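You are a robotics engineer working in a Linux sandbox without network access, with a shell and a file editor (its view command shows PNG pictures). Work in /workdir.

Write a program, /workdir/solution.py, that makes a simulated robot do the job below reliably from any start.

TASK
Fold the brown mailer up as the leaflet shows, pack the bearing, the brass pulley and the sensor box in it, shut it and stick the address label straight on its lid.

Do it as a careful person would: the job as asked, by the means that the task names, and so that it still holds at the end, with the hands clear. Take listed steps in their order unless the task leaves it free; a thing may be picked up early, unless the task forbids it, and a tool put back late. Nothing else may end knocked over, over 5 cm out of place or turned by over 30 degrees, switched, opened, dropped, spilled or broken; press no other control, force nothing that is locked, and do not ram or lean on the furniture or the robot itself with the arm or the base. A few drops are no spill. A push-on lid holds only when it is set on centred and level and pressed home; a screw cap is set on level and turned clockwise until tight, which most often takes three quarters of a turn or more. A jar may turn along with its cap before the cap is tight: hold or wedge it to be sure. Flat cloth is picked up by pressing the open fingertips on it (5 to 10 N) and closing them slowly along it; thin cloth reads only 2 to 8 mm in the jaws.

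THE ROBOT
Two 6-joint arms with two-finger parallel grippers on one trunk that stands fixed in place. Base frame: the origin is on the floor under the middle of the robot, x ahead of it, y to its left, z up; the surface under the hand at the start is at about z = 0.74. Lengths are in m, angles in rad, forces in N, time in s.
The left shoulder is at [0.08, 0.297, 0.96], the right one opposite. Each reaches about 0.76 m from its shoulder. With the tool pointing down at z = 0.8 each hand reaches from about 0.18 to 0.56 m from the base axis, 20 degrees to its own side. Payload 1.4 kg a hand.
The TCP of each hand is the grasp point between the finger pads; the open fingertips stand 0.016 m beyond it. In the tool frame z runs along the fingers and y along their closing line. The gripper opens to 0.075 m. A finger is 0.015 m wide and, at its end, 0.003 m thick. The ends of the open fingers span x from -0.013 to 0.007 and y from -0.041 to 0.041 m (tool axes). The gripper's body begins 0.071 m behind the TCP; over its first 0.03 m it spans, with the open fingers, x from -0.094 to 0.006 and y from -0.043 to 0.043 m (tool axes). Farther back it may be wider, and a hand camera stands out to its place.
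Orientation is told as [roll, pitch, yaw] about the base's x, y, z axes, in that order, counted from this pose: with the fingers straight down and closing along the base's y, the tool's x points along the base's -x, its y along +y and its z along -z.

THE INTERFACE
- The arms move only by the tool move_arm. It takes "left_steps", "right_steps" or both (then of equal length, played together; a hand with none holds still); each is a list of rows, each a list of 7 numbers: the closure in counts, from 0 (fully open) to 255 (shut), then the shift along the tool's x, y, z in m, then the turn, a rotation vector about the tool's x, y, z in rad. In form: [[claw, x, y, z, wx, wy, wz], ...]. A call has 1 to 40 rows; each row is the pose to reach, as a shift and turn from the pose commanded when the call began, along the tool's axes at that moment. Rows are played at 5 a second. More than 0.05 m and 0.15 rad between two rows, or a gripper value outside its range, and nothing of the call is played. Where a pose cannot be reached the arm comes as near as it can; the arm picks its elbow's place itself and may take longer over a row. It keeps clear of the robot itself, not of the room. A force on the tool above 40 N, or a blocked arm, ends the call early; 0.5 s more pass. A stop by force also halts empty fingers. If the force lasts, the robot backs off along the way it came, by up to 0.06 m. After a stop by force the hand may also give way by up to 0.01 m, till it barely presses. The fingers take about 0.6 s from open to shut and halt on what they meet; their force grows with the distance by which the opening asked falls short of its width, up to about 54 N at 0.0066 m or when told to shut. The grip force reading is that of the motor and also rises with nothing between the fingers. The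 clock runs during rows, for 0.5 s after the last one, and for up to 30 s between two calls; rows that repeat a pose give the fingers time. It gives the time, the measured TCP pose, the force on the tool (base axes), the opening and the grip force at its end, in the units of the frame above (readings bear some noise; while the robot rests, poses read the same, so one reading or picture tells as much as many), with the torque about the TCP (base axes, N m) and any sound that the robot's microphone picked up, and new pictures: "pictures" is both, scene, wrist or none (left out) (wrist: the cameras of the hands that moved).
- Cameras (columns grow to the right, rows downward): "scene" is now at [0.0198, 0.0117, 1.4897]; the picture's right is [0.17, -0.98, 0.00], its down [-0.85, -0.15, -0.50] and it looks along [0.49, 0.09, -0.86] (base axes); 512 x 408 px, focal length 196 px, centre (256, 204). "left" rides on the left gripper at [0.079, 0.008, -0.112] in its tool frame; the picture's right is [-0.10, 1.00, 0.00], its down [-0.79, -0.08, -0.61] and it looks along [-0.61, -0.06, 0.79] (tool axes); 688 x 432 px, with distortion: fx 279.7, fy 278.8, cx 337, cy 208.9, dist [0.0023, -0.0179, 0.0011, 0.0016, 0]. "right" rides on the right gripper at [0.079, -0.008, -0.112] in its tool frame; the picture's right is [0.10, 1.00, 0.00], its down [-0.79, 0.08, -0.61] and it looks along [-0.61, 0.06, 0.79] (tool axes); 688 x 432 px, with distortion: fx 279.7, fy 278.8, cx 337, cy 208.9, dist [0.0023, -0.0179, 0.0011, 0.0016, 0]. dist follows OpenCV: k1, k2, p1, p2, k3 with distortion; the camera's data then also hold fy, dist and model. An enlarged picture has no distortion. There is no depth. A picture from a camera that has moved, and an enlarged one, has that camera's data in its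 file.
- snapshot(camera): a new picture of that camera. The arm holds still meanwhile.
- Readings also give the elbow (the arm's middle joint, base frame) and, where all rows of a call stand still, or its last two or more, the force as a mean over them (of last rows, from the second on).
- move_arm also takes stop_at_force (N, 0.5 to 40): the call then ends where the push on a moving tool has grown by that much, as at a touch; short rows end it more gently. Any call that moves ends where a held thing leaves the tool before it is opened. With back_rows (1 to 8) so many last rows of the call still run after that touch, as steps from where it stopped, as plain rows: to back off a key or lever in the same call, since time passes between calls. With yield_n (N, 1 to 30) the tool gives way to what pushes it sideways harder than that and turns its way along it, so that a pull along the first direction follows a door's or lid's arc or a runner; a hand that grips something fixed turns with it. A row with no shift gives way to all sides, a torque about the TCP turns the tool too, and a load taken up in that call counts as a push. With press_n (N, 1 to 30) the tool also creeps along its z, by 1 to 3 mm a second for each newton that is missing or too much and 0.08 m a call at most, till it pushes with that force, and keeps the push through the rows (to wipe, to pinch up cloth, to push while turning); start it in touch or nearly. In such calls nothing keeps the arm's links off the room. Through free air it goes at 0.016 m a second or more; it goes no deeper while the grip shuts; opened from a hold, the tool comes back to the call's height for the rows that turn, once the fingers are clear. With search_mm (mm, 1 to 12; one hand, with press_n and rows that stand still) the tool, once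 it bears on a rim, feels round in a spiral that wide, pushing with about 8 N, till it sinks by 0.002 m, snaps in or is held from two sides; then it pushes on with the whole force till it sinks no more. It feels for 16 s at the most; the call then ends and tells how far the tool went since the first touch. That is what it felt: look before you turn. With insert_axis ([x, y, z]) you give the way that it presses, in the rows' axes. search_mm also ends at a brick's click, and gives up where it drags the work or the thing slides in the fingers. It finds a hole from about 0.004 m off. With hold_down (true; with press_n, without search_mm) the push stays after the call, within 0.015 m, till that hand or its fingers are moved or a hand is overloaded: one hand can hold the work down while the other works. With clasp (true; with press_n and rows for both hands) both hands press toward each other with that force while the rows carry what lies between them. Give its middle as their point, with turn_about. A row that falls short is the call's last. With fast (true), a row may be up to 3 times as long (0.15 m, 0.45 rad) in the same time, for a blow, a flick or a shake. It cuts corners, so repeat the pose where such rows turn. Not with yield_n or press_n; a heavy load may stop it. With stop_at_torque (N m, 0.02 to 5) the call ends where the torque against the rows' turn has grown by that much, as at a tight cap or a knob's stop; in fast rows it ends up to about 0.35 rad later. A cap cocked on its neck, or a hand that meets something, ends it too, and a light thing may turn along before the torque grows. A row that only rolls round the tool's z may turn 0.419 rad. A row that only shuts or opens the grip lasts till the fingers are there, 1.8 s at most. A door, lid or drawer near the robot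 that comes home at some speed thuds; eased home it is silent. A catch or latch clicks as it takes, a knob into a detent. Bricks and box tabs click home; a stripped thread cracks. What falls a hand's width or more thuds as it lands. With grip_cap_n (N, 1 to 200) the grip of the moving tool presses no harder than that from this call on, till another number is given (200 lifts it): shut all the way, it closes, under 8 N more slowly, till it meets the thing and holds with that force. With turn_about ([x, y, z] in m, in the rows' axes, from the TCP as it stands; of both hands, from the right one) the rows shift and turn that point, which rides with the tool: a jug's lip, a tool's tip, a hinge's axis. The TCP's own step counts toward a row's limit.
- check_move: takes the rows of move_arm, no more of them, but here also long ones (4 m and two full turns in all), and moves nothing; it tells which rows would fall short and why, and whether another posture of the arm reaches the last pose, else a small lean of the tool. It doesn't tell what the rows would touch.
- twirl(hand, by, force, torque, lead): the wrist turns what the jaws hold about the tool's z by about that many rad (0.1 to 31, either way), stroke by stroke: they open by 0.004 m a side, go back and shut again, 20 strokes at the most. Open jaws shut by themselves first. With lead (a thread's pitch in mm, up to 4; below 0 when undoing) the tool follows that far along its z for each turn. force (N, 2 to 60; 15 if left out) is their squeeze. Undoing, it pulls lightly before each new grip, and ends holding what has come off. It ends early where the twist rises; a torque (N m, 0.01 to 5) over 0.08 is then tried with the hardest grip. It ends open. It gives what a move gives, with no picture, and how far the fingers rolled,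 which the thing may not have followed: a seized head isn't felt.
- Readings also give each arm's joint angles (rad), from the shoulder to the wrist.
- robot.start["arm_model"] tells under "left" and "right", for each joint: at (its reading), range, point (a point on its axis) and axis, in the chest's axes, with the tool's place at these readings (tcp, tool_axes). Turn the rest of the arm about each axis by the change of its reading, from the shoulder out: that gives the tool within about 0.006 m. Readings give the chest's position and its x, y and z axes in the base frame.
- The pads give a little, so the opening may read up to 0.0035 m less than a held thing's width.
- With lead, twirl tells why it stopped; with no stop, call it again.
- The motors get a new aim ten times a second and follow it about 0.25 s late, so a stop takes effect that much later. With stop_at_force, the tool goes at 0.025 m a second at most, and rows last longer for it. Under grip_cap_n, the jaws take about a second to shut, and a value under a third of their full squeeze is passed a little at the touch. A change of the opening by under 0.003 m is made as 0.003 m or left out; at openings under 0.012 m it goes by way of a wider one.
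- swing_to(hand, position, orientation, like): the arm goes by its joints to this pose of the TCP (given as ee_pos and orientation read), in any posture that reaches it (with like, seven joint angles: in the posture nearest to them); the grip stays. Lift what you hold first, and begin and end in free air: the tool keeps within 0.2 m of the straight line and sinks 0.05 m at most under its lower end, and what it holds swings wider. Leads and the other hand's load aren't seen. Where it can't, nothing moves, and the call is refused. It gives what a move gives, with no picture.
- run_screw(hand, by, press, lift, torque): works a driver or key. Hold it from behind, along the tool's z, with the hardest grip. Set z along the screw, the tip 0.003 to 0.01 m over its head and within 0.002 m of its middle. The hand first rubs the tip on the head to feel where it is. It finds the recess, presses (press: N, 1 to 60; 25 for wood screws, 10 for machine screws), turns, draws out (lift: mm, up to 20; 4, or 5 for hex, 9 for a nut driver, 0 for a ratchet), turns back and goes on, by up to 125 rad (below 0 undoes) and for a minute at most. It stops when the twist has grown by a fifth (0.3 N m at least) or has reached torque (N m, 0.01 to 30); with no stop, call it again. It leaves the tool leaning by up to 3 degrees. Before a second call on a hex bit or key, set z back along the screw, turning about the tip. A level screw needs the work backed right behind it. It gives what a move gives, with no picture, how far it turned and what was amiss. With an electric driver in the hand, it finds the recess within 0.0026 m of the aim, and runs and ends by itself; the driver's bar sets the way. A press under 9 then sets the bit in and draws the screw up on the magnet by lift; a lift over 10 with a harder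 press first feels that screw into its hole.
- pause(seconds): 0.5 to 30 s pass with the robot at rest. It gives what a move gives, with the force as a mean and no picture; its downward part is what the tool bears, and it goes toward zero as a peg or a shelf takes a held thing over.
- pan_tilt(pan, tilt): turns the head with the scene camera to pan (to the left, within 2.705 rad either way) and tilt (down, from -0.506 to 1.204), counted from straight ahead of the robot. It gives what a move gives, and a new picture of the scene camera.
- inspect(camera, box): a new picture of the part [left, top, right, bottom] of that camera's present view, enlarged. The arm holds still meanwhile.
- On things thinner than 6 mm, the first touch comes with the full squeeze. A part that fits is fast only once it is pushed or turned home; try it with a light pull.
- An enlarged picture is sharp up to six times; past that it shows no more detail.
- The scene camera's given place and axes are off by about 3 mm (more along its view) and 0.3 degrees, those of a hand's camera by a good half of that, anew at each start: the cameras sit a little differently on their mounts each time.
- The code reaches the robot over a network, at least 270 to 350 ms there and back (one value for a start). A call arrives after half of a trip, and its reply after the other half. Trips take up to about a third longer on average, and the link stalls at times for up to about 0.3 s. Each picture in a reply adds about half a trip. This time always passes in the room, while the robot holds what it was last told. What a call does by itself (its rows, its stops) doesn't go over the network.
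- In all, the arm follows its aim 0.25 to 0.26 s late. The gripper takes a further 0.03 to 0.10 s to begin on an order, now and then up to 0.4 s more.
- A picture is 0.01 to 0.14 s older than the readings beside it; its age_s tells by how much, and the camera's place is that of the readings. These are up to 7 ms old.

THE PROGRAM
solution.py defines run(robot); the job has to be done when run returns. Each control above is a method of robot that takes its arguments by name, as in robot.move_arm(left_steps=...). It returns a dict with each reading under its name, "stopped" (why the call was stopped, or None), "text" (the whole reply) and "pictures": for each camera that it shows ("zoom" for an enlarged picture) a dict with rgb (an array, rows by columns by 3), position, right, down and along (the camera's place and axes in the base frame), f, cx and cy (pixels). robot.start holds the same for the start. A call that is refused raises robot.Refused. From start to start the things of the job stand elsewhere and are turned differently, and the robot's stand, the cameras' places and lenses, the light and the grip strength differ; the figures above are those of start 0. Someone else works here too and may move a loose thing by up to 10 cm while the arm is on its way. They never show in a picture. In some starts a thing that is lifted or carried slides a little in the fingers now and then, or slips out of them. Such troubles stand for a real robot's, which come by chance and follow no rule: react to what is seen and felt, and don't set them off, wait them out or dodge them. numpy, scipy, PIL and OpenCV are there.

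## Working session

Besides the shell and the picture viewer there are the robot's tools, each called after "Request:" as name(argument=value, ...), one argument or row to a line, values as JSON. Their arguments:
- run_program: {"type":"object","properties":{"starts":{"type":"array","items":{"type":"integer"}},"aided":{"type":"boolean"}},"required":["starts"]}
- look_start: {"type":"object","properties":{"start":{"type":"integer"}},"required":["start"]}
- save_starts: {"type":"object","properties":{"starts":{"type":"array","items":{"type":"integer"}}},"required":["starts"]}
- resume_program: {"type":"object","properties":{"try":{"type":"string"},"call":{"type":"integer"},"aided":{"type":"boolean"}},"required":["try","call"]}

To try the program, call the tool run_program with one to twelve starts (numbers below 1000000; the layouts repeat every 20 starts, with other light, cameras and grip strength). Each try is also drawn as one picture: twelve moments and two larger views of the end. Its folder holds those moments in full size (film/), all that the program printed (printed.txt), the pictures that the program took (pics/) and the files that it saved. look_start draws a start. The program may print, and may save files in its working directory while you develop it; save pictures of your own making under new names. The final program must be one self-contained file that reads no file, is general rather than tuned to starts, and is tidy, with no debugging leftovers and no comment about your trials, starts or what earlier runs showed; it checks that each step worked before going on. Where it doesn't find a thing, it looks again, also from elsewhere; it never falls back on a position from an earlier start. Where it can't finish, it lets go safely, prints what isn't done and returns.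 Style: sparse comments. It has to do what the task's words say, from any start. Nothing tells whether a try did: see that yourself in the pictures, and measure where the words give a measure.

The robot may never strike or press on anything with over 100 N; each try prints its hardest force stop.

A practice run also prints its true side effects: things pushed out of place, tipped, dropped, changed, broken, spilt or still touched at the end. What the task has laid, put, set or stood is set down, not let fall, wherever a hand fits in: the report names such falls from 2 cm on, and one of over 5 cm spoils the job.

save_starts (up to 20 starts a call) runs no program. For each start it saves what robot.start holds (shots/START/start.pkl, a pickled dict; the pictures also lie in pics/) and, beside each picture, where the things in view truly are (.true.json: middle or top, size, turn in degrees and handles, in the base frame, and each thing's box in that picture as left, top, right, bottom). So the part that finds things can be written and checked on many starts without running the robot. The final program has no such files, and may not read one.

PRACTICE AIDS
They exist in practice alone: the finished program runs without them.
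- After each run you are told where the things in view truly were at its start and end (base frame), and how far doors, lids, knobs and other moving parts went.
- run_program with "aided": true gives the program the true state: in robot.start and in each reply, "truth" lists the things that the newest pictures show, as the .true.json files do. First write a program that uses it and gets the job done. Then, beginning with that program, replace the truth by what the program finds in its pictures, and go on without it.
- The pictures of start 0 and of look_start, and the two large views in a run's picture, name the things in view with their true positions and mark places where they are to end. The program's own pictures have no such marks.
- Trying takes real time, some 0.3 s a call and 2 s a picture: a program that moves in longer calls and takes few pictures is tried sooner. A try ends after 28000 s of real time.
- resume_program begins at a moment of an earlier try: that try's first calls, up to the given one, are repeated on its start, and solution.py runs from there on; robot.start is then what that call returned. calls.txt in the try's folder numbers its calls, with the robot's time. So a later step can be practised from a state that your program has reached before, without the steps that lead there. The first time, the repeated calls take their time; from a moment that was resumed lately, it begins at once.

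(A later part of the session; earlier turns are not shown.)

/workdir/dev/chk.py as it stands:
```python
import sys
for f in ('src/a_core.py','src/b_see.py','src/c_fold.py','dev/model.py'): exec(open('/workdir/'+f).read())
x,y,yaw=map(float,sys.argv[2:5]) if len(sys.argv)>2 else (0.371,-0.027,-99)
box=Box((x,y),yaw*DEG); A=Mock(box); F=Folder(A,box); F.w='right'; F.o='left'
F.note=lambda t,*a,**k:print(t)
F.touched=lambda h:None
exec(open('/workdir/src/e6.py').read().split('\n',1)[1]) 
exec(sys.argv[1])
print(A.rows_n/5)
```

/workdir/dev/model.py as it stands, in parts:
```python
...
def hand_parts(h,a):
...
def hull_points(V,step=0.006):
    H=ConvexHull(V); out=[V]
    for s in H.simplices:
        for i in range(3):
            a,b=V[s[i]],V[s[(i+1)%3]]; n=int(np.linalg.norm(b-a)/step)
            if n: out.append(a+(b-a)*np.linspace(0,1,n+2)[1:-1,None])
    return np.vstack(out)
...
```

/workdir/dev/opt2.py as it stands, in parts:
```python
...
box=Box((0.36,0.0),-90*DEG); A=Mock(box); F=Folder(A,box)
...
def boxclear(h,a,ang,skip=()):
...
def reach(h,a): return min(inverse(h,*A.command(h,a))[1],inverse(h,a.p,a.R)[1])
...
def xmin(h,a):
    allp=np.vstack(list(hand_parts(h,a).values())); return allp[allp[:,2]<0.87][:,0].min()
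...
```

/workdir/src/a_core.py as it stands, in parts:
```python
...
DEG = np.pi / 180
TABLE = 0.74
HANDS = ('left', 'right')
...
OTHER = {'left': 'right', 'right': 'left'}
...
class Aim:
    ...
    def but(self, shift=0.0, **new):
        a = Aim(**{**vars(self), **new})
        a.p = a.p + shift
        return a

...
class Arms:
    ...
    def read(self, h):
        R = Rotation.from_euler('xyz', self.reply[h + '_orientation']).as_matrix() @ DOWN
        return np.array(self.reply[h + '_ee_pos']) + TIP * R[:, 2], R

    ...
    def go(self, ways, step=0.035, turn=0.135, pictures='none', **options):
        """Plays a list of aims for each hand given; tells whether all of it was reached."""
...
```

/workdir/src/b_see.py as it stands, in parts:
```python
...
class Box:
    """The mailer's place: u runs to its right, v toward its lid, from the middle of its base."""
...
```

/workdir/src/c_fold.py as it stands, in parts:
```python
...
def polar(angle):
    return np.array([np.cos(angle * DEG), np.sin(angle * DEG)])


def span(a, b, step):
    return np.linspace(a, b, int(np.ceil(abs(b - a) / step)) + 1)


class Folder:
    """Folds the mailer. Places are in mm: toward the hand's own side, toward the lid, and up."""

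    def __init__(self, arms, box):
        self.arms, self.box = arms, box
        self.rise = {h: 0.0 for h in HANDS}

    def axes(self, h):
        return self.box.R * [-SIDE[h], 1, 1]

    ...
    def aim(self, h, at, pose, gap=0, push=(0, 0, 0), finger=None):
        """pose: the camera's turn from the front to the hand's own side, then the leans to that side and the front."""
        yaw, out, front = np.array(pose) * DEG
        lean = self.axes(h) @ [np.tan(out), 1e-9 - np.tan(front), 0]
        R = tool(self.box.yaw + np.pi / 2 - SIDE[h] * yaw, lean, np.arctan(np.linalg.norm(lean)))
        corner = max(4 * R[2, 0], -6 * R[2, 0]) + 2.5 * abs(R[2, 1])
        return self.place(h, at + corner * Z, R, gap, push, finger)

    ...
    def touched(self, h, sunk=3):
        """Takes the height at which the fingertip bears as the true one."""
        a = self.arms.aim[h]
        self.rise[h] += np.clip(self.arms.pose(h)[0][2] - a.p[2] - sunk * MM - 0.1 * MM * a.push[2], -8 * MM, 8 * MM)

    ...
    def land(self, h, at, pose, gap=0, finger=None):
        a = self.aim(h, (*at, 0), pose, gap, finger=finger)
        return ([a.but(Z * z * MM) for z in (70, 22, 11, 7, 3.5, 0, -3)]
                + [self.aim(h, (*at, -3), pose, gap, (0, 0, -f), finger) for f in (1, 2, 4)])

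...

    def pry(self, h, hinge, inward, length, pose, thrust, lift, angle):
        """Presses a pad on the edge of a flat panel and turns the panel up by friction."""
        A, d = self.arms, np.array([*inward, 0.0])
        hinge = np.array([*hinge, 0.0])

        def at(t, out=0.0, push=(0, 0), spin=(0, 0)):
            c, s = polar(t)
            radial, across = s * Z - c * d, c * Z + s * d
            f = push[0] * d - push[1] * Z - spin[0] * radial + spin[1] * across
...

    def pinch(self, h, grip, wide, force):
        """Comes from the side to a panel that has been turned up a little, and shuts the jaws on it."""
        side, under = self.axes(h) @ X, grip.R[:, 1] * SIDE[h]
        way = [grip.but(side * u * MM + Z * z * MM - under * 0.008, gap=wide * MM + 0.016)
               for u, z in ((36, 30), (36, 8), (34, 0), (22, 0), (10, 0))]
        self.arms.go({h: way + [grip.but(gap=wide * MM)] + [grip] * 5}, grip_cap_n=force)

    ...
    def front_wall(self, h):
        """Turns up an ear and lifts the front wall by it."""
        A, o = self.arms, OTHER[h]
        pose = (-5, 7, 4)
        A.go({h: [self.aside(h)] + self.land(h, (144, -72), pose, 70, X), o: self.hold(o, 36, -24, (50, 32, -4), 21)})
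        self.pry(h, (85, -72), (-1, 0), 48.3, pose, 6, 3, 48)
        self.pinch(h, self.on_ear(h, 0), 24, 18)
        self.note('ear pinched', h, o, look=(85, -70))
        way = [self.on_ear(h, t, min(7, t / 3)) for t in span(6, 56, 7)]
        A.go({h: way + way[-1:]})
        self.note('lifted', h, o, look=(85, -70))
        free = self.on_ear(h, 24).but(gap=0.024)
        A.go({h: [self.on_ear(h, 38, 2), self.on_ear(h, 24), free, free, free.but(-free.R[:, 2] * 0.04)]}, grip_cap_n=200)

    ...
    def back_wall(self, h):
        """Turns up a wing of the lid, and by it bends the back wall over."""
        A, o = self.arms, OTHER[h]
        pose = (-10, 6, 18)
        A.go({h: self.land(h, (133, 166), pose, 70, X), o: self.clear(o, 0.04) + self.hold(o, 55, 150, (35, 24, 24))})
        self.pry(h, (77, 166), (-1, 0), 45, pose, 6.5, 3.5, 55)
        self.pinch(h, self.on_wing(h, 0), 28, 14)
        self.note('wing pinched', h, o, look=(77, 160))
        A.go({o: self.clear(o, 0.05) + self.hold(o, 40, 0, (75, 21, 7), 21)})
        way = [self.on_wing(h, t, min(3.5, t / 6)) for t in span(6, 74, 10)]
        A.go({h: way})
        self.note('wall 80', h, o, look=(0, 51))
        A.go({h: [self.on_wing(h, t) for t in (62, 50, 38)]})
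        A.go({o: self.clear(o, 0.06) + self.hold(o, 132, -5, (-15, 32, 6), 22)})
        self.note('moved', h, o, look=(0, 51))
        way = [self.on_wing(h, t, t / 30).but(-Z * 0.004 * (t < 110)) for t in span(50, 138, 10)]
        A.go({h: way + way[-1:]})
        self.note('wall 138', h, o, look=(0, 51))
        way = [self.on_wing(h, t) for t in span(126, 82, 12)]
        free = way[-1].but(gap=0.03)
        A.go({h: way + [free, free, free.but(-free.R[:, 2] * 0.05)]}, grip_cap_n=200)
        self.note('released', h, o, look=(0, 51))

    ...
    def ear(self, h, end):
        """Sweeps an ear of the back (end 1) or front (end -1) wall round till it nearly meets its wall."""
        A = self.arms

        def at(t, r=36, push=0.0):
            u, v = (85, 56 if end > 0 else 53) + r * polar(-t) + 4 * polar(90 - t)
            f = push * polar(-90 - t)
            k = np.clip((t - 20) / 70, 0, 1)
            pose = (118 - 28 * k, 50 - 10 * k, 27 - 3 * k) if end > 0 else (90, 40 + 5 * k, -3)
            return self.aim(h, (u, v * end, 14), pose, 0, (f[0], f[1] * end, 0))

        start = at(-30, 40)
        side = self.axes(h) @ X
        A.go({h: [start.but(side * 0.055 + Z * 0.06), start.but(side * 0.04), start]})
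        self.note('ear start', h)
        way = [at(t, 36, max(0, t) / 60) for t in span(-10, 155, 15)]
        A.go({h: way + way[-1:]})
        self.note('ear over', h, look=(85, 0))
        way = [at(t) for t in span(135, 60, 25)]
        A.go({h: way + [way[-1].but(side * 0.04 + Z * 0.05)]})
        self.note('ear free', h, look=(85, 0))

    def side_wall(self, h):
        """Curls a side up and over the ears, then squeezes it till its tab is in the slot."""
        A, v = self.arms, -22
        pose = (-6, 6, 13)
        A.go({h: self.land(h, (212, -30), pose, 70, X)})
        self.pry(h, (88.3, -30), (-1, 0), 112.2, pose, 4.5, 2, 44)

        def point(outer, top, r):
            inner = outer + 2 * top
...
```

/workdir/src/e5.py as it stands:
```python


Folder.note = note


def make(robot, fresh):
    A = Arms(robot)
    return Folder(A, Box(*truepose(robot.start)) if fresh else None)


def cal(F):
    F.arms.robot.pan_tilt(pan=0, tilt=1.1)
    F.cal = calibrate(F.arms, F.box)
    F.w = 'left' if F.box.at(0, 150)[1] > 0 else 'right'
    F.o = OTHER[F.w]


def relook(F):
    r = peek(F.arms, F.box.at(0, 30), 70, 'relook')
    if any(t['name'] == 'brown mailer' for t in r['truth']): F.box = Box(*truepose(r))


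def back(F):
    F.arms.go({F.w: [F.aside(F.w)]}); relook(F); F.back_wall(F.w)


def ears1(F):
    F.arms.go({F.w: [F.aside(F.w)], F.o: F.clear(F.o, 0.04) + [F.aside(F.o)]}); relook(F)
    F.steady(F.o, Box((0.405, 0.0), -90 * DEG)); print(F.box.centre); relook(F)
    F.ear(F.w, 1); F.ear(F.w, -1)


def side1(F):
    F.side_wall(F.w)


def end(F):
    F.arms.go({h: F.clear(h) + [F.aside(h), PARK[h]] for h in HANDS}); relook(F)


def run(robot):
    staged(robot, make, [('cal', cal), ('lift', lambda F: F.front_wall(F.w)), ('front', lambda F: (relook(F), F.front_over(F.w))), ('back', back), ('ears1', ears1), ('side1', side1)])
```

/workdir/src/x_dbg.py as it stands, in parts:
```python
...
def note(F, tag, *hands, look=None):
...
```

```bash
cd /workdir && ./lg 042; ./wz 042 s 5 0.5 "4:"
```

```text
## 042_start1
resumed front mismatch 0.0005 61.3 61.3
 relook rfe=3.7 rwt=0.9 lfe=-1.2 liw=0.3 lwt=0.3 row=0.4 low=0.4 lbe=1.3 rbe=1.3 | [0.364, -0.021, 0.742] yaw -101.0 tilt 0
 31 [74] edge: r [ 87 169 9] err [-1 -2 -1] gap 71 l [ 60 144 3] err [ 5 -6 -3] gap 0
 32 [77] pried: r [ 69 169 38] err [ 1 -3 -3] gap 70 l [ 60 144 3] err [ 5 -6 -3] gap 0
 llw=1.2 rlw=85 lbe=1.3 rbe=1.2 low=0.4 lwt=0.3 liw=0.3 | [0.364, -0.021, 0.742] yaw -101.0 tilt 0
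 35 [85] wing pinched: r [ 96 166 12] err [ 4 1 -2] gap 3 l [ 59 144 3] err [ 4 -6 -3] gap 0
 rlw=47 llw=1.2 lbe=1.3 rbe=1.2 low=0.4 row=0.4 lwt=0.3 | [0.364, -0.021, 0.742] yaw -100.0 tilt 0
 38 [95] wall 80: r [100 71 106] err [3 5 2] gap 3 l [44 -7 2] err [ 4 -7 -3] gap 0
 rlw=35 fw=74 low=0.4 bw=70 lfe=-1.2 lbe=1.2 rbe=1.2 lwt=0.3 lid=6 llw=1.2 | [0.364, -0.02, 0.741] yaw -100.0 tilt 0
 41 [105] moved: r [ 95 127 79] err [3 1 0] gap 3 l [134 -7 1] err [ 2 -2 -4] gap 0
 lwt=1.1 rlw=48 liw=0.3 lfe=-1.2 lbe=1.2 rbe=1.2 lid=4.1 bw=36 | [0.365, -0.018, 0.741] yaw -101.0 tilt 0
 43 [111] wall 138: r [ 93 -20 80] err [-5 3 6] gap 3 l [134 -8 1] err [ 2 -3 -3] gap 0
 lwt=1.1 rlw=-28 liw=0.3 lbe=-3.7 lfe=-1.2 rfe=3.7 llw=1.2 rbe=-3.4 | [0.364, -0.018, 0.741] yaw -101.0 tilt 0
 45 [116] released: r [131 40 140] err [0 1 1] gap 30 l [134 -7 1] err [ 2 -2 -3] gap 0
 lwt=1.1 liw=0.3 lfe=-1.2 lbe=-1.3 rlw=5 rbe=-1.3 llw=1.2 rwt=0.9 fw=74 | [0.363, -0.018, 0.741] yaw -102.0 tilt 0
== after back call 47 real 291
 relook rfe=3.7 rwt=0.9 lfe=-1.2 rlw=5 llw=1.2 liw=0.3 lwt=1.1 rbe=-1.3 | [0.363, -0.018, 0.742] yaw -102.0 tilt 0
[0.405 0. 0.74 ]
 relook lfe=-1.2 fw=86 low=0.6 lwt=1.1 lbe=-1.2 rfe=3.8 liw=0.3 bw=69 rwt=0.9 | [0.406, -0.004, 0.742] yaw -91.0 tilt 0
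 52 [134] ear start: r [145 110 31] err [28 30 16] gap 0
 53 [138] ear over: r [48 57 33] err [-6 19 18] gap 0
 lfe=-1.1 rbe=0.3 bw=68 fw=86 rlw=5 low=0.6 lid=0.6 lwt=1.1 rwt=0.9 | [0.406, -0.004, 0.742] yaw -91.0 tilt 0
 55 [140] ear free: r [146 28 64] err [-1 1 -1] gap 0
 lfe=-1.1 fw=86 rwt=0.9 rbe=0.3 low=0.6 rfe=3.8 rlw=5 lwt=1.1 | [0.406, -0.004, 0.742] yaw -91.0 tilt 0
 57 [144] ear start: r [119 -78 16] err [ 1 -1 1] gap 0
 58 [147] ear over: r [ 55 -38 15] err [ 1 -4 0] gap 0
 rfe=167 lfe=-1.1 fw=86 low=0.5 rwt=0.9 lwt=1.1 rbe=0.3 bw=68 | [0.406, -0.004, 0.742] yaw -91.0 tilt 0
 60 [150] ear free: r [146 -27 63] err [ 0 -3 -2] gap 0
 lfe=-1.1 fw=86 rwt=0.9 rfe=90 low=0.5 lwt=1.1 rbe=0.3 lbe=-1.2 | [0.406, -0.004, 0.742] yaw -91.0 tilt 0
== after ears1 call 62 real 399
 64 [161] edge: r [163 -26 20] err [-2 1 0] gap 70 l [ 61 -58 29] err [ 2 -3 -1] gap 3
 65 [163] pried: r [116 -24 83] err [-18 3 0] gap 70 l [ 61 -57 29] err [ 2 -3 0] gap 3
 lfe=-1.1 fw=87 rfe=90 low=0.5 row=0.3 rwt=10 lwt=1.1 riw=-1.5 rbe=0.3 rlw=5 | [0.407, -0.003, 0.742] yaw -91.0 tilt 0
 68 [168] side behind: r [213 -20 18] err [1 2 1] gap 0
 lfe=-1.1 riw=-1.4 fw=87 rwt=10 low=0.5 lwt=1.1 row=0.3 lbe=-1.2 rfe=90 | [0.407, -0.003, 0.742] yaw -91.0 tilt 0
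 70 [171] side over: r [ 78 -21 60] err [-4 1 1] gap 70
 lfe=-1.1 rfe=90 fw=87 low=0.5 row=0.3 rwt=10 lwt=1.0 rbe=0.3 riw=-1.4 rlw=5 | [0.407, -0.003, 0.742] yaw -91.0 tilt 0
 72 [174] side down: r [ 81 -25 19] err [ 4 -3 -2] gap 22
 rfe=90 lfe=-1.1 row=0.3 fw=87 rwt=10 low=0.5 rbe=0.3 riw=-1.4 lwt=1.0 lbe=-1.2 | [0.407, -0.003, 0.742] yaw -91.0 tilt 0
 74 [178] squeezed: r [ 84 -21 13] err [-1 1 1] gap 2
 rfe=89 lfe=-1.1 row=0.3 fw=87 rwt=10 low=0.5 rbe=0.3 riw=-1.4 lwt=1.0 lbe=-1.2 | [0.407, -0.003, 0.742] yaw -91.0 tilt 0
 76 [181] side free: r [ 87 -23 89] err [ 2 -1 -3] gap 30
 lfe=-1.1 fw=87 rfe=89 low=0.5 lwt=1.0 row=0.3 rwt=10 rlw=5 rbe=0.3 lbe=-1.2 | [0.407, -0.003, 0.742] yaw -91.0 tilt 0
== after side1 call 78 real 499
```

View /tmp/m.png

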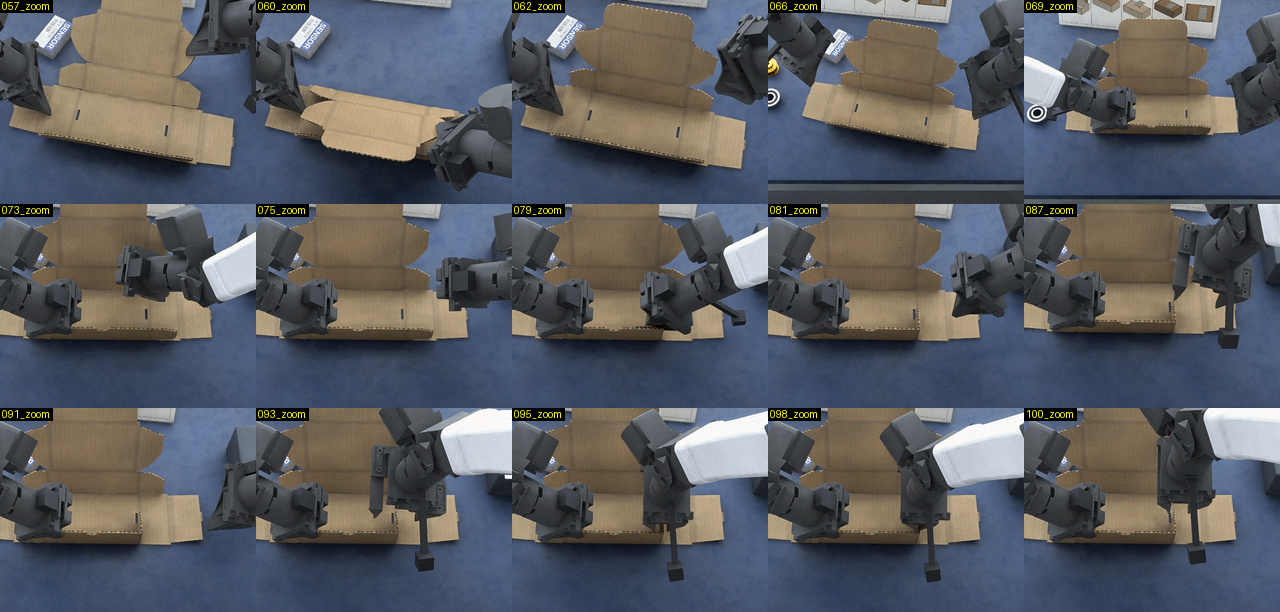

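```bash
cd /workdir && cat >> dev/model.py <<'E'
def outreach(F,h,a,z=0.085):
    allp=np.vstack([hull_points(V,0.02) for k,V in hand_parts(h,a).items() if k not in('fore','link')]); low=allp[allp[:,2]<TABLE+z]
    return ((low-F.box.centre)@F.axes(h))[:,0].max()*1000 if len(low) else 0
E
cat > /tmp/s3.py <<'E'
def earaim(h,end,t,pose,r=36,z=14):
    u,v=(85,56 if end>0 else 53)+r*polar(-t)+4*polar(90-t)
    return F.aim(h,(u,v*end,z),pose)
F.box=box=Box((0.405,0.06),-90*DEG)
for end in (1,-1):
    print('end',end)
    for t in (-28,0,25,50,75,100,125,150):
        o=''
        for yaw in (-20,0,20,40,60,80,100):
          res=[]
          for out in (15,25,35,42,50):
            for fr in (-10,0,10,20,30):
                a=earaim('right',end,t,(yaw,out,fr)); r=min(reach(h,earaim(h,end,t,(yaw,out,fr))) for h in HANDS)
                if r<0.2 or xmin('right',a)<0.19: continue
                m=min(boxclear('right',a,dict(front=86,back=w,rbe=0 if end>0 else 84),('rbe' if end>0 else 'rfe',)) for w in (68,80))
                res.append((m[0],out,fr,m,a))
          res.sort(key=lambda x:-x[0])
          for m,out,fr,mm,a in res:
            if outreach(F,'right',a)<255:
                o+=' | %d,%d,%d: %d'%(yaw,out,fr,m*1000); break
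        print(t,o)
E
time python3 dev/opt2.py 'exec(open("/tmp/s3.py").read())'
```

```text
end 1
-28  | -20,42,30: 11 | 0,50,0: 17 | 20,50,0: 12 | 40,42,30: -5 | 60,25,20: -10 | 80,25,30: -6 | 100,25,30: -1
0  | -20,42,30: 20 | 0,50,30: 23 | 20,50,20: 14 | 40,35,30: -3 | 60,25,30: -7 | 80,15,30: 3 | 100,15,30: 9
25  | -20,42,30: 24 | 0,50,30: 23 | 20,50,30: 16 | 40,42,30: 2 | 60,25,30: 0 | 80,15,30: 14 | 100,15,30: 12
50  | -20,42,30: 22 | 0,50,30: 19 | 20,50,30: 9 | 40,50,30: 10 | 60,25,30: 8 | 80,25,30: 18 | 100,25,20: 19
75  | -20,42,30: 16 | 0,50,30: 11 | 20,50,30: 5 | 40,50,30: 5 | 60,35,30: 12 | 80,25,20: 19 | 100,25,20: 18
100  | -20,50,30: 12 | 0,50,30: 0 | 20,15,30: 0 | 40,15,30: 4 | 60,35,30: 9 | 80,42,20: 15 | 100,50,20: 17
125  | -20,50,30: 1 | 0,15,30: 0 | 20,15,30: 0 | 40,15,30: 2 | 60,35,30: 9 | 80,35,20: 16 | 100,50,20: 16
150  | -20,15,30: -6 | 0,15,30: -6 | 20,15,30: -6 | 40,15,30: -3 | 60,25,30: 6 | 80,25,30: 13 | 100,15,20: 12
end -1
-28  | -20,15,10: 28 | 0,15,10: 25 | 20,50,20: 27 | 40,35,30: 30 | 60,25,30: 26 | 80,25,30: 22 | 100,25,30: 23
0  | -20,15,10: 29 | 0,15,10: 30 | 20,15,20: 27 | 40,35,0: 23 | 60,25,30: 21 | 80,15,30: 14 | 100,15,30: 15
25  | -20,25,-10: 22 | 0,15,30: 28 | 20,25,30: 30 | 40,25,20: 29 | 60,25,10: 23 | 80,15,0: 12 | 100,25,20: 14
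50  | -20,35,20: 25 | 0,25,30: 21 | 20,25,30: 27 | 40,35,30: 31 | 60,25,20: 23 | 80,25,0: 25 | 100,25,-10: 18
75  | -20,42,30: 18 | 0,50,30: 21 | 20,42,30: 20 | 40,35,30: 20 | 60,35,30: 17 | 80,25,10: 21 | 100,25,0: 21
100  | -20,35,30: 13 | 0,50,30: 15 | 20,42,30: 13 | 40,42,30: 13 | 60,42,20: 19 | 80,35,10: 20 | 100,25,0: 17
125  | -20,50,30: 11 | 0,50,30: 7 | 20,50,30: 5 | 40,42,20: 7 | 60,42,10: 15 | 80,35,0: 19 | 100,35,0: 18
150  | -20,50,20: 4 | 0,50,20: 3 | 20,35,10: 3 | 40,15,10: 2 | 60,50,0: 6 | 80,50,-10: 13 | 100,42,-10: 14
real	2m13.086s
user	2m11.589s
sys	0m1.257s
```

```bash
cd /workdir && python3 - <<'E'
s=open('src/c_fold.py').read()
s=s.replace("""            k = np.clip((t - 20) / 70, 0, 1)
            pose = (118 - 28 * k, 50 - 10 * k, 27 - 3 * k) if end > 0 else (90, 40 + 5 * k, -3)
            return self.aim(h, (u, v * end, 14), pose, 0,""","""            return self.aim(h, (u, v * end, 14), blend(t, poses), 0,""")
s=s.replace("""        A = self.arms

        def at(t, r=36, push=0.0):""","""        A = self.arms
        poses = ({-30: (0, 48, 18), 25: (0, 48, 30), 50: (40, 46, 30), 75: (80, 28, 24), 150: (85, 38, 25)} if end > 0
                 else {0: (55, 28, 18), 75: (75, 32, 10), 150: (82, 45, -5)})

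        def at(t, r=36, push=0.0):""")
s=s.replace("""class Folder:""","""def blend(t, keys):
    return np.array([np.interp(t, list(keys), column) for column in zip(*keys.values())])


class Folder:""")
s=s.replace("start.but(side * 0.055 + Z * 0.06), start.but(side * 0.04), start]","start.but(side * 0.04 + Z * 0.06), start.but(side * 0.025 + Z * 0.01), start]")
s=s.replace("for t in span(135, 60, 25)]\n        A.go({h: way + [way[-1].but(side * 0.04 + Z * 0.05)]})","for t in span(135, 70, 25)]\n        A.go({h: way + [way[-1].but(side * 0.03 + Z * 0.05)]})")
open('src/c_fold.py','w').write(s)
E
sed -i 's/Box((0.405, 0.0), -90/Box((0.405, 0.03), -90/' src/e5.py
python3 dev/chk.py 'A.ang=dict(front=86,back=72); A.aim["right"]=F.aside("right");A.aim["left"]=F.aside("left"); A.sent={h:A.command(h,A.aim[h]) for h in HANDS}; F.steady("left",box); A.skip=("rbe",);F.ear("right",1);A.ang["rbe"]=82;A.skip=("rfe",);F.ear("right",-1)' 0.405 0.03 -90; ./mk e5
```

```text
  23 rows: l box -3 f1+1/front@14
   9 rows: r box 17 body/rwing@8
ear start
  23 rows: hands 16 f3+1/f2+1@22 | r box 10 body/rfe@18
ear over
   7 rows: hands 17 f3+1/f2+1@0 | r box 12 body/rfe@2
ear free
   6 rows: hands 57 f2-1/f2+1@5
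ear start
  13 rows: hands 44 f2-1/f3+1@12 | r box 8 f1+1/front@12
ear over
   6 rows: hands 47 f2+1/f2+1@2 | r box 18 f1+1/front@0
ear free
23.7
smoke ok: == after side1 call 101 real 7
```

Request:
resume_program(
  try="042_start1",
  call=47,
  aided=true,
)

```text
start 1: the program ran to its end; ended at 191 s after 34 calls; force stops 0; side effects: none; picture: runs/043_start1/film.png
truly, at the start (base frame, m): brown mailer middle [0.371, -0.027, 0.741], turned -99.0 degrees; bearing middle [0.399, 0.262, 0.749], turned -117.0 degrees; brown mailer inside top [0.375, -0.028, 0.743], turned -99.0 degrees; brass pulley middle [0.486, 0.278, 0.753], turned -111.0 degrees; sensor box middle [0.547, 0.114, 0.753], turned 149.0 degrees; address label middle [0.46, -0.329, 0.815], turned -91.0 degrees; brown mailer right front ear middle [0.278, -0.121, 0.741], turned to -0.0 degrees (shut 90.0, open 0.0); brown mailer right outer wall middle [0.353, -0.141, 0.741], turned to -0.0 degrees (shut 90.0, open 0.0); brown mailer right wall top middle [0.348, -0.17, 0.741], turned to -0.0 degrees (shut 90.0, open 0.0); brown mailer front wall middle [0.294, -0.015, 0.741], turned to 0.0 degrees (shut 90.0, open 0.0); brown mailer right inner wall middle [0.343, -0.199, 0.741], turned to -0.0 degrees (shut 90.0, open 0.0); brown mailer right back ear middle [0.43, -0.145, 0.741], turned to 0.0 degrees (shut 90.0, open 0.0); brown mailer left front ear middle [0.313, 0.091, 0.741], turned to -0.0 degrees (shut 90.0, open 0.0); brown mailer back wall middle [0.448, -0.04, 0.741], turned to -0.0 degrees (shut 90.0, open 0.0); brown mailer left inner wall middle [0.399, 0.144, 0.741], turned to -0.0 degrees (shut 90.0, open 0.0); brown mailer left wall top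 middle [0.394, 0.116, 0.741], turned to -0.0 degrees (shut 90.0, open 0.0)
truly, at the end (base frame, m): brown mailer middle [0.394, 0.07, 0.781], turned -83.0 degrees; bearing middle [0.399, 0.262, 0.749], turned -117.0 degrees; brown mailer inside top [0.398, 0.07, 0.78], turned -83.0 degrees; brass pulley middle [0.486, 0.278, 0.753], turned -111.0 degrees; sensor box middle [0.547, 0.114, 0.753], turned 149.0 degrees; address label middle [0.46, -0.329, 0.815], turned -91.0 degrees; label feeder middle [0.504, -0.33, 0.777], turned -91.0 degrees; brown mailer left inner wall middle [0.376, 0.242, 0.792], turned to 0.7 degrees (shut 90.0, open 0.0); brown mailer left wall top middle [0.378, 0.213, 0.789], turned to 1.4 degrees (shut 90.0, open 0.0); brown mailer left front ear middle [0.35, 0.169, 0.846], turned to -1.1 degrees (shut 90.0, open 0.0)
truly, parts that move: brown mailer right front ear turns from 90 (shut) to 0 (open) degrees: -0 at the start, -0 to 171.9 on the way, 89 at the end; brown mailer right outer wall turns from 90 (shut) to 0 (open) degrees: -0 at the start, -0 to 25.5 on the way, 7.6 at the end; brown mailer right wall top turns from 90 (shut) to 0 (open) degrees: -0 at the start, -0 to 22.5 on the way, 22.5 at the end; brown mailer front wall turns from 90 (shut) to 0 (open) degrees: 0 at the start, 0 to 86.2 on the way, 86.2 at the end; brown mailer right inner wall turns from 90 (shut) to 0 (open) degrees: -0 at the start, -0 to 14.2 on the way, 6.2 at the end; brown mailer right back ear turns from 90 (shut) to 0 (open) degrees: 0 at the start, -3.4 to 153.4 on the way, 82 at the end; brown mailer left front ear turns from 90 (shut) to 0 (open) degrees: -0 at the start, -1.2 to -0 on the way, -1.1 at the end; brown mailer back wall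 turns from 90 (shut) to 0 (open) degrees: -0 at the start, -0 to 69.8 on the way, 59.9 at the end
```

```bash
cd /workdir && ./lg 043; ./wz 043 s 4 0.6 "1:"
```

```text
## 043_start1
resumed back mismatch 0.0004 117.8 117.8
 relook rfe=3.7 rwt=0.9 lfe=-1.2 rlw=5 llw=1.2 liw=0.3 lwt=1.1 rbe=-1.3 | [0.363, -0.018, 0.742] yaw -102.0 tilt 0
[0.405 0.03 0.74 ]
 relook lfe=-1.2 fw=86 low=0.7 lwt=1.1 lbe=-1.2 liw=0.3 bw=69 rfe=3.8 llw=1.2 | [0.408, 0.027, 0.742] yaw -91.0 tilt 0
 53 [133] ear start: r [119 81 16] err [1 2 3] gap 0
 54 [138] ear over: r [50 52 29] err [-4 15 14] gap 0
 rbe=153 lfe=-1.1 bw=60 fw=86 low=0.7 rlw=2.2 rwt=0.9 lid=-0.4 rfe=3.8 | [0.408, 0.028, 0.742] yaw -91.0 tilt 0
 56 [141] ear free: r [129 25 63] err [-2 1 -1] gap 0
 lfe=-1.1 fw=86 rbe=82 rwt=0.9 rfe=3.8 low=0.7 rlw=2.2 lwt=1.1 | [0.408, 0.028, 0.742] yaw -91.0 tilt 0
 58 [144] ear start: r [119 -77 17] err [1 0 3] gap 0
 59 [148] ear over: r [ 53 -41 16] err [-1 -6 1] gap 0
 rfe=172 lfe=-1.1 fw=86 low=0.7 rbe=82 rwt=0.9 lwt=1.1 | [0.408, 0.028, 0.742] yaw -91.0 tilt 0
 61 [150] ear free: r [130 -21 63] err [-1 0 -1] gap 0
 lfe=-1.1 fw=86 rfe=93 rwt=0.9 low=0.7 rbe=82 lwt=1.0 | [0.408, 0.028, 0.742] yaw -91.0 tilt 0
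== after ears1 call 63 real 242
 65 [162] edge: r [161 -27 20] err [-4 0 0] gap 70 l [ 61 -59 29] err [ 3 -2 -1] gap 3
 66 [164] pried: r [128 -27 81] err [-6 0 -2] gap 70 l [ 61 -59 29] err [ 3 -2 -1] gap 3
 lfe=-1.1 riw=14 fw=86 rwt=22 rfe=93 low=0.7 row=26 lwt=1.0 rbe=82 | [0.408, 0.028, 0.742] yaw -91.0 tilt 0
 69 [168] side behind: r [211 -20 19] err [-1 2 1] gap 0
 lfe=-1.1 fw=86 rwt=6 low=0.7 lwt=1.0 row=7 lbe=-1.2 rfe=93 | [0.408, 0.028, 0.742] yaw -91.0 tilt 0
 71 [171] side over: r [ 77 -22 60] err [-5 -1 2] gap 70
 lfe=-1.1 rfe=93 fw=86 row=8 low=0.7 rbe=82 rwt=22 riw=6 lwt=1.0 | [0.409, 0.029, 0.742] yaw -91.0 tilt 0
 73 [174] side down: r [ 80 -25 19] err [ 3 -3 -2] gap 22
 rfe=93 lfe=-1.1 row=8 fw=86 rwt=22 rbe=82 low=0.7 riw=6 lwt=1.0 | [0.409, 0.029, 0.742] yaw -91.0 tilt 0
 75 [178] squeezed: r [ 82 -23 13] err [-3 -1 0] gap 2
 rfe=89 lfe=-1.1 row=8 fw=86 rwt=22 rbe=82 low=0.7 riw=6 lwt=1.0 | [0.409, 0.029, 0.742] yaw -90.0 tilt 0
 77 [181] side free: r [ 85 -24 90] err [ 0 -2 -3] gap 30
 lfe=-1.1 fw=86 rfe=89 low=0.7 lwt=1.0 rbe=82 row=8 rwt=22 riw=6 | [0.409, 0.029, 0.742] yaw -90.0 tilt 0
== after side1 call 79 real 342
```

View /tmp/m.png

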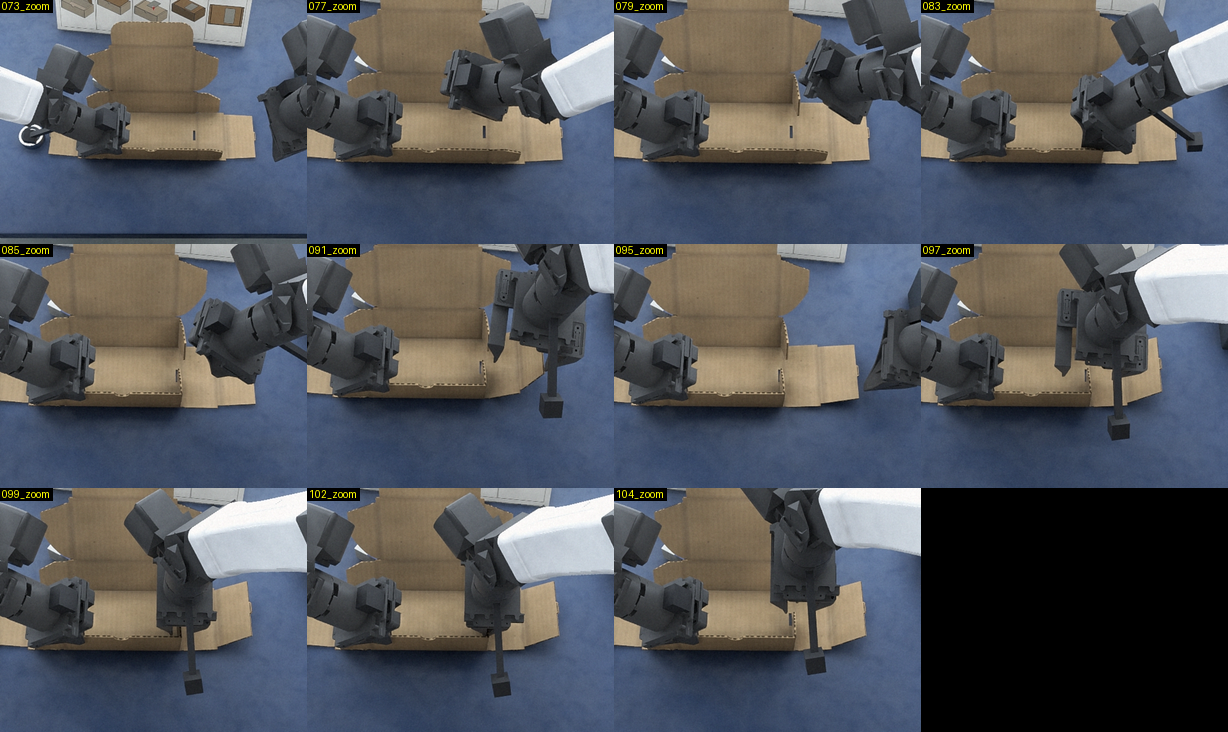

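```bash
cd /workdir && python3 - <<'E'
s=open('src/c_fold.py').read()
a=s.index("    def pry(self"); b=s.index("    def pinch")
s=s[:a]+'''    def pry(self, h, hinge, length, pose, thrust, lift, angle):
        """Presses a pad on the edge of a flat panel and turns the panel up by friction."""
        A = self.arms
        hinge = np.array([*hinge, 0.0])

        def at(t, out=0.0, push=(0, 0), spin=(0, 0)):
            c, s = polar(t)
            radial, across = s * Z + c * X, c * Z - s * X
            f = -push[0] * X - push[1] * Z - spin[0] * radial + spin[1] * across
            return self.aim(h, hinge + (length + out) * radial, pose, 70, f, X)

        def turning(angles):
            return [at(t, spin=(thrust * (1 - t / 300), lift * min(1, 0.15 + t / 12))) for t in angles]

        first = 390 / length
        for attempt in range(5):
            if attempt:
                A.go({h: [at(12), at(12, 11)] + self.land(h, (hinge + (length + 11) * X)[:2], pose, 70, X)[2:]})
            self.touched(h)
            way = [at(0, s, (f, 5)) for s, f in ((10, 1), (10, 2), (8, 3), (4, 3.5), (0, 3.5), (0, 4.5))]
            way += [at(0, 0, (f, 5)) for f in span(5.5, max(5.5, thrust), 2)]
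            way += [at(0, 0, (thrust, down)) for down in (3, 1, 0)]
            A.go({h: way + turning(first * np.array([0.12, 0.37, 0.62, 1]))})
            self.note('edge', h, OTHER[h])
            if (at(0).p - A.pose(h)[0]) @ self.axes(h) @ X < 0.022:
                break
        return turning(span(1.6 * first, angle, 0.9 * first)), [at(angle - 8, spin=(thrust / 3, lift / 3)), at(angle - 15, 2), at(angle - 15, 14)]

'''+s[b:]
s=s.replace("        self.pry(h, (85, -72), (-1, 0), 48.3, pose, 6, 3, 48)\n","        up, off = self.pry(h, (85, -72), 48.3, pose, 6, 3, 48)\n        A.go({h: up + up[-1:] + off})\n")
s=s.replace("        self.pry(h, (77, 166), (-1, 0), 45, pose, 6.5, 3.5, 55)\n","        up, off = self.pry(h, (77, 166), 45, pose, 6.5, 3.5, 55)\n        A.go({h: up + up[-1:] + off})\n")
a=s.index("    def side_wall(self")
s=s[:a]+'''    def side_top(self, h):
        """Turns up the inner wall of a side and bends it well over."""
        A, v, pose = self.arms, -28, (-6, 6, 14)
        A.go({h: self.land(h, (212, v), pose, 70, X)})
        way = self.pry(h, (125, v), 75.5, pose, 4, 2, 30)[0]
        way += [self.aim(h, (u, v, z), pose, 70, (-f, 0, 0), X) for u, z, f in ((170, 42, 2), (150, 44, 1.5), (128, 44, 1.5), (112, 41, 1))]
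        way += [self.aim(h, (105, v, 34), pose, 70, (-0.5, 0, -1), X)] * 2
        A.go({h: way})
        self.note('top bent', h, look=(120, 0))
        A.go({h: [self.aim(h, (u, v, z), pose, 70, finger=X) for u, z in ((118, 52), (140, 70), (165, 85))]})
        self.note('top free', h, look=(120, 0))

    def side_wall(self, h):
        """Shovels the outer wall up, then squeezes the inner wall down over the ears till its tab is in the slot."""
        A, v = self.arms, -20

        def at(u, z, out, gap, push=(0, 0)):
            return self.aim(h, (u, v, z), (0, out, 14), gap, (push[0], 0, push[1]), X)

        way = [at(185, 50, 42, 75)] + self.land(h, (160, v), (0, 42, 14), 75, X)[1:]
        A.go({h: way})
        self.touched(h)
        way = [at(u, 0, 42, 75, (-f, -3)) for u, f in ((156, 1), (150, 2), (144, 3), (140, 4), (139, 5))]
        for t in (3, 7, 12, *span(19, 92, 10)):
            thrust, across = np.interp(t, (20, 60), (5, 0.5)), np.interp(t, (0, 25, 90), (0.5, 3, 4))
            u, z = (88.3, 1.3) + np.interp(t, (10, 50), (50, 43)) * polar(t) + 2 * polar(t - 90)
            way.append(at(u, z, 42, 75, across * polar(t + 90) - thrust * polar(t)))
        A.go({h: way + way[-1:]})
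        self.note('side up', h, look=(85, 0))
        way = [at(90, z, out, gap, (-f, -d)) for z, out, gap, f, d in (
            (44, 40, 56, 4, 0), (44, 34, 44, 4, 0), (40, 27, 42, 3.5, 0.5), (35, 20, 40, 3, 1), (26, 10, 34, 2, 1), (18, 4, 24, 1, 1))]
        A.go({h: way})
        self.note('side down', h, look=(85, 0))
        last = self.aim(h, (85, v, 13), (0, 0, 14))
        A.go({h: [last.but(gap=0.014)] + [last] * 6}, grip_cap_n=30)
        self.note('squeezed', h, look=(85, 0))
        A.go({h: [last.but(gap=0.03)] * 3 + [last.but(Z * 0.08, gap=0.03)]}, grip_cap_n=200)
        self.note('side free', h, look=(85, 0))
'''
s=s.replace("way = [at(t, 36, max(0, t) / 60) for t in span(-10, 155, 15)]","way = [at(t, 36, max(0, t) / 110) for t in span(-10, 152, 15)]")
open('src/c_fold.py','w').write(s)
s=open('src/e5.py').read()
s=s.replace("('side1', side1)","('top1', lambda F: F.side_top(F.w)), ('side1', side1)")
open('src/e5.py','w').write(s)
E
python3 dev/chk.py 'A.ang=dict(front=86,back=69,rbe=82,rfe=90); A.aim["right"]=F.aside("right");A.aim["left"]=F.aside("left"); A.sent={h:A.command(h,A.aim[h]) for h in HANDS}; F.steady("left",box); F.side_top("right"); F.side_wall("right")' 0.405 0.03 -90; ./mk e5
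```

```text
  23 rows: l box -3 f1+1/front@14
  15 rows: hands 114 f2+1/f2+1@12 | r box 12 f2+1/rwing@12
  14 rows: hands 100 f2-1/f2+1@4 | r box 6 f2+1/rwing@4
edge
  12 rows: hands 29 f2-1/f2+1@10 | r box 8 f2+1/flap@10
top bent
   3 rows: hands 43 f2-1/f2+1@0 | r box 10 f2+1/flap@0
top free
  15 rows: hands 110 f2-1/f3+1@0 | r box 12 f0+1/rfe@12 | r z 13 f1-1
  18 rows: hands 63 f1+1/f0+1@16 | r box 0 f0+1/rfe@4
side up
   7 rows: hands 47 f2+1/f2+1@6 | r box 3 f0-1/rfe@0
side down
   7 rows: hands 53 f2+1/f2+1@0 | r box 0 f0+1/rfe@2
squeezed
   6 rows: hands 49 f2+1/f2+1@0 | r box 6 f2-1/rwing@0
side free
33.0
smoke ok: == after side1 call 98 real 6
```

Request:
resume_program(
  try="043_start1",
  call=63,
  aided=true,
)

```text
start 1: the program ran to its end; ended at 199 s after 20 calls; force stops 0; side effects: none; picture: runs/044_start1/film.png
truly, at the start (base frame, m): brown mailer middle [0.371, -0.027, 0.741], turned -99.0 degrees; bearing middle [0.399, 0.262, 0.749], turned -117.0 degrees; brown mailer inside top [0.375, -0.028, 0.743], turned -99.0 degrees; brass pulley middle [0.486, 0.278, 0.753], turned -111.0 degrees; sensor box middle [0.547, 0.114, 0.753], turned 149.0 degrees; address label middle [0.46, -0.329, 0.815], turned -91.0 degrees; brown mailer right front ear middle [0.278, -0.121, 0.741], turned to -0.0 degrees (shut 90.0, open 0.0); brown mailer right outer wall middle [0.353, -0.141, 0.741], turned to -0.0 degrees (shut 90.0, open 0.0); brown mailer right wall top middle [0.348, -0.17, 0.741], turned to -0.0 degrees (shut 90.0, open 0.0); brown mailer front wall middle [0.294, -0.015, 0.741], turned to 0.0 degrees (shut 90.0, open 0.0); brown mailer right inner wall middle [0.343, -0.199, 0.741], turned to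 -0.0 degrees (shut 90.0, open 0.0); brown mailer right back ear middle [0.43, -0.145, 0.741], turned to 0.0 degrees (shut 90.0, open 0.0); brown mailer left front ear middle [0.313, 0.091, 0.741], turned to -0.0 degrees (shut 90.0, open 0.0); brown mailer back wall middle [0.448, -0.04, 0.741], turned to -0.0 degrees (shut 90.0, open 0.0); brown mailer left inner wall middle [0.399, 0.144, 0.741], turned to -0.0 degrees (shut 90.0, open 0.0); brown mailer left wall top middle [0.394, 0.116, 0.741], turned to -0.0 degrees (shut 90.0, open 0.0)
truly, at the end (base frame, m): brown mailer middle [0.384, 0.049, 0.776], turned -92.0 degrees; bearing middle [0.399, 0.262, 0.749], turned -118.0 degrees; brown mailer inside top [0.388, 0.049, 0.774], turned -92.0 degrees; brass pulley middle [0.486, 0.278, 0.753], turned -111.0 degrees; sensor box middle [0.547, 0.114, 0.753], turned 149.0 degrees; address label middle [0.46, -0.329, 0.815], turned -91.0 degrees; label feeder middle [0.504, -0.33, 0.777], turned -91.0 degrees; brown mailer left inner wall middle [0.392, 0.223, 0.778], turned to 0.3 degrees (shut 90.0, open 0.0)
truly, parts that move: brown mailer right front ear turns from 90 (shut) to 0 (open) degrees: -0 at the start, -0 to 171.9 on the way, 92.2 at the end; brown mailer right outer wall turns from 90 (shut) to 0 (open) degrees: -0 at the start, -0 to 90.6 on the way, 50.1 at the end; brown mailer right wall top turns from 90 (shut) to 0 (open) degrees: -0 at the start, -0 to 101.8 on the way, 49.3 at the end; brown mailer front wall turns from 90 (shut) to 0 (open) degrees: 0 at the start, 0 to 86.2 on the way, 85.9 at the end; brown mailer right inner wall turns from 90 (shut) to 0 (open) degrees: -0 at the start, -0 to 110.5 on the way, 59.2 at the end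; brown mailer right back ear turns from 90 (shut) to 0 (open) degrees: 0 at the start, -1.3 to 153.4 on the way, 82 at the end; brown mailer left front ear turns from 90 (shut) to 0 (open) degrees: -0 at the start, -1.2 to -0 on the way, -1.1 at the end; brown mailer back wall turns from 90 (shut) to 0 (open) degrees: -0 at the start, -0 to 68.8 on the way, 61.7 at the end
```

```bash
cd /workdir && ./lg 044; ./wz 044 s 3 0.7
```

```text
## 044_start1
resumed ears1 mismatch 0.0003 152.6 152.6
 65 [162] edge: r [162 -25 11] err [-3 -1 0] gap 70 l [ 61 -59 29] err [ 3 -2 -1] gap 3
 66 [165] top bent: r [ 79 -26 40] err [ 8 -1 1] gap 70
 rfe=93 lfe=-1.1 riw=30 fw=86 rbe=82 rwt=102 low=0.7 lwt=1.0 | [0.408, 0.028, 0.742] yaw -91.0 tilt 0
 69 [168] top free: r [131 -24 88] err [ 1 1 -2] gap 70
 lfe=-1.1 fw=86 riw=14 low=0.7 rfe=93 rwt=54 lwt=1.0 row=0.4 rbe=82 | [0.408, 0.028, 0.742] yaw -91.0 tilt 0
== after top1 call 71 real 153
 73 [178] side up: r [ 59 -24 69] err [-2 -1 2] gap 73
 riw=14 rwt=51 lfe=-1.1 rfe=93 row=91 fw=86 low=0.7 rbe=94 lwt=1.0 | [0.409, 0.029, 0.742] yaw -90.0 tilt 0
 75 [181] side down: r [ 73 -21 35] err [-5 -1 19] gap 25
 rfe=93 rwt=50 riw=93 row=89 lfe=-1.1 fw=86 rbe=90 low=0.7 lwt=1.0 bw=61 | [0.409, 0.03, 0.741] yaw -90.0 tilt 0
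 77 [184] squeezed: r [ 77 -20 33] err [-8 0 23] gap 18
 rfe=92 rwt=44 riw=110 row=89 lfe=-1.1 fw=86 rbe=89 low=0.7 lwt=1.0 bw=62 | [0.409, 0.03, 0.741] yaw -90.0 tilt 0
 79 [187] side free: r [ 83 -21 86] err [-2 -1 -4] gap 30
 lfe=-1.1 riw=59 fw=86 rfe=92 rwt=49 low=0.7 row=50 rbe=82 lwt=1.0 lbe=-1.2 | [0.409, 0.03, 0.742] yaw -90.0 tilt 0
== after side1 call 81 real 225
```

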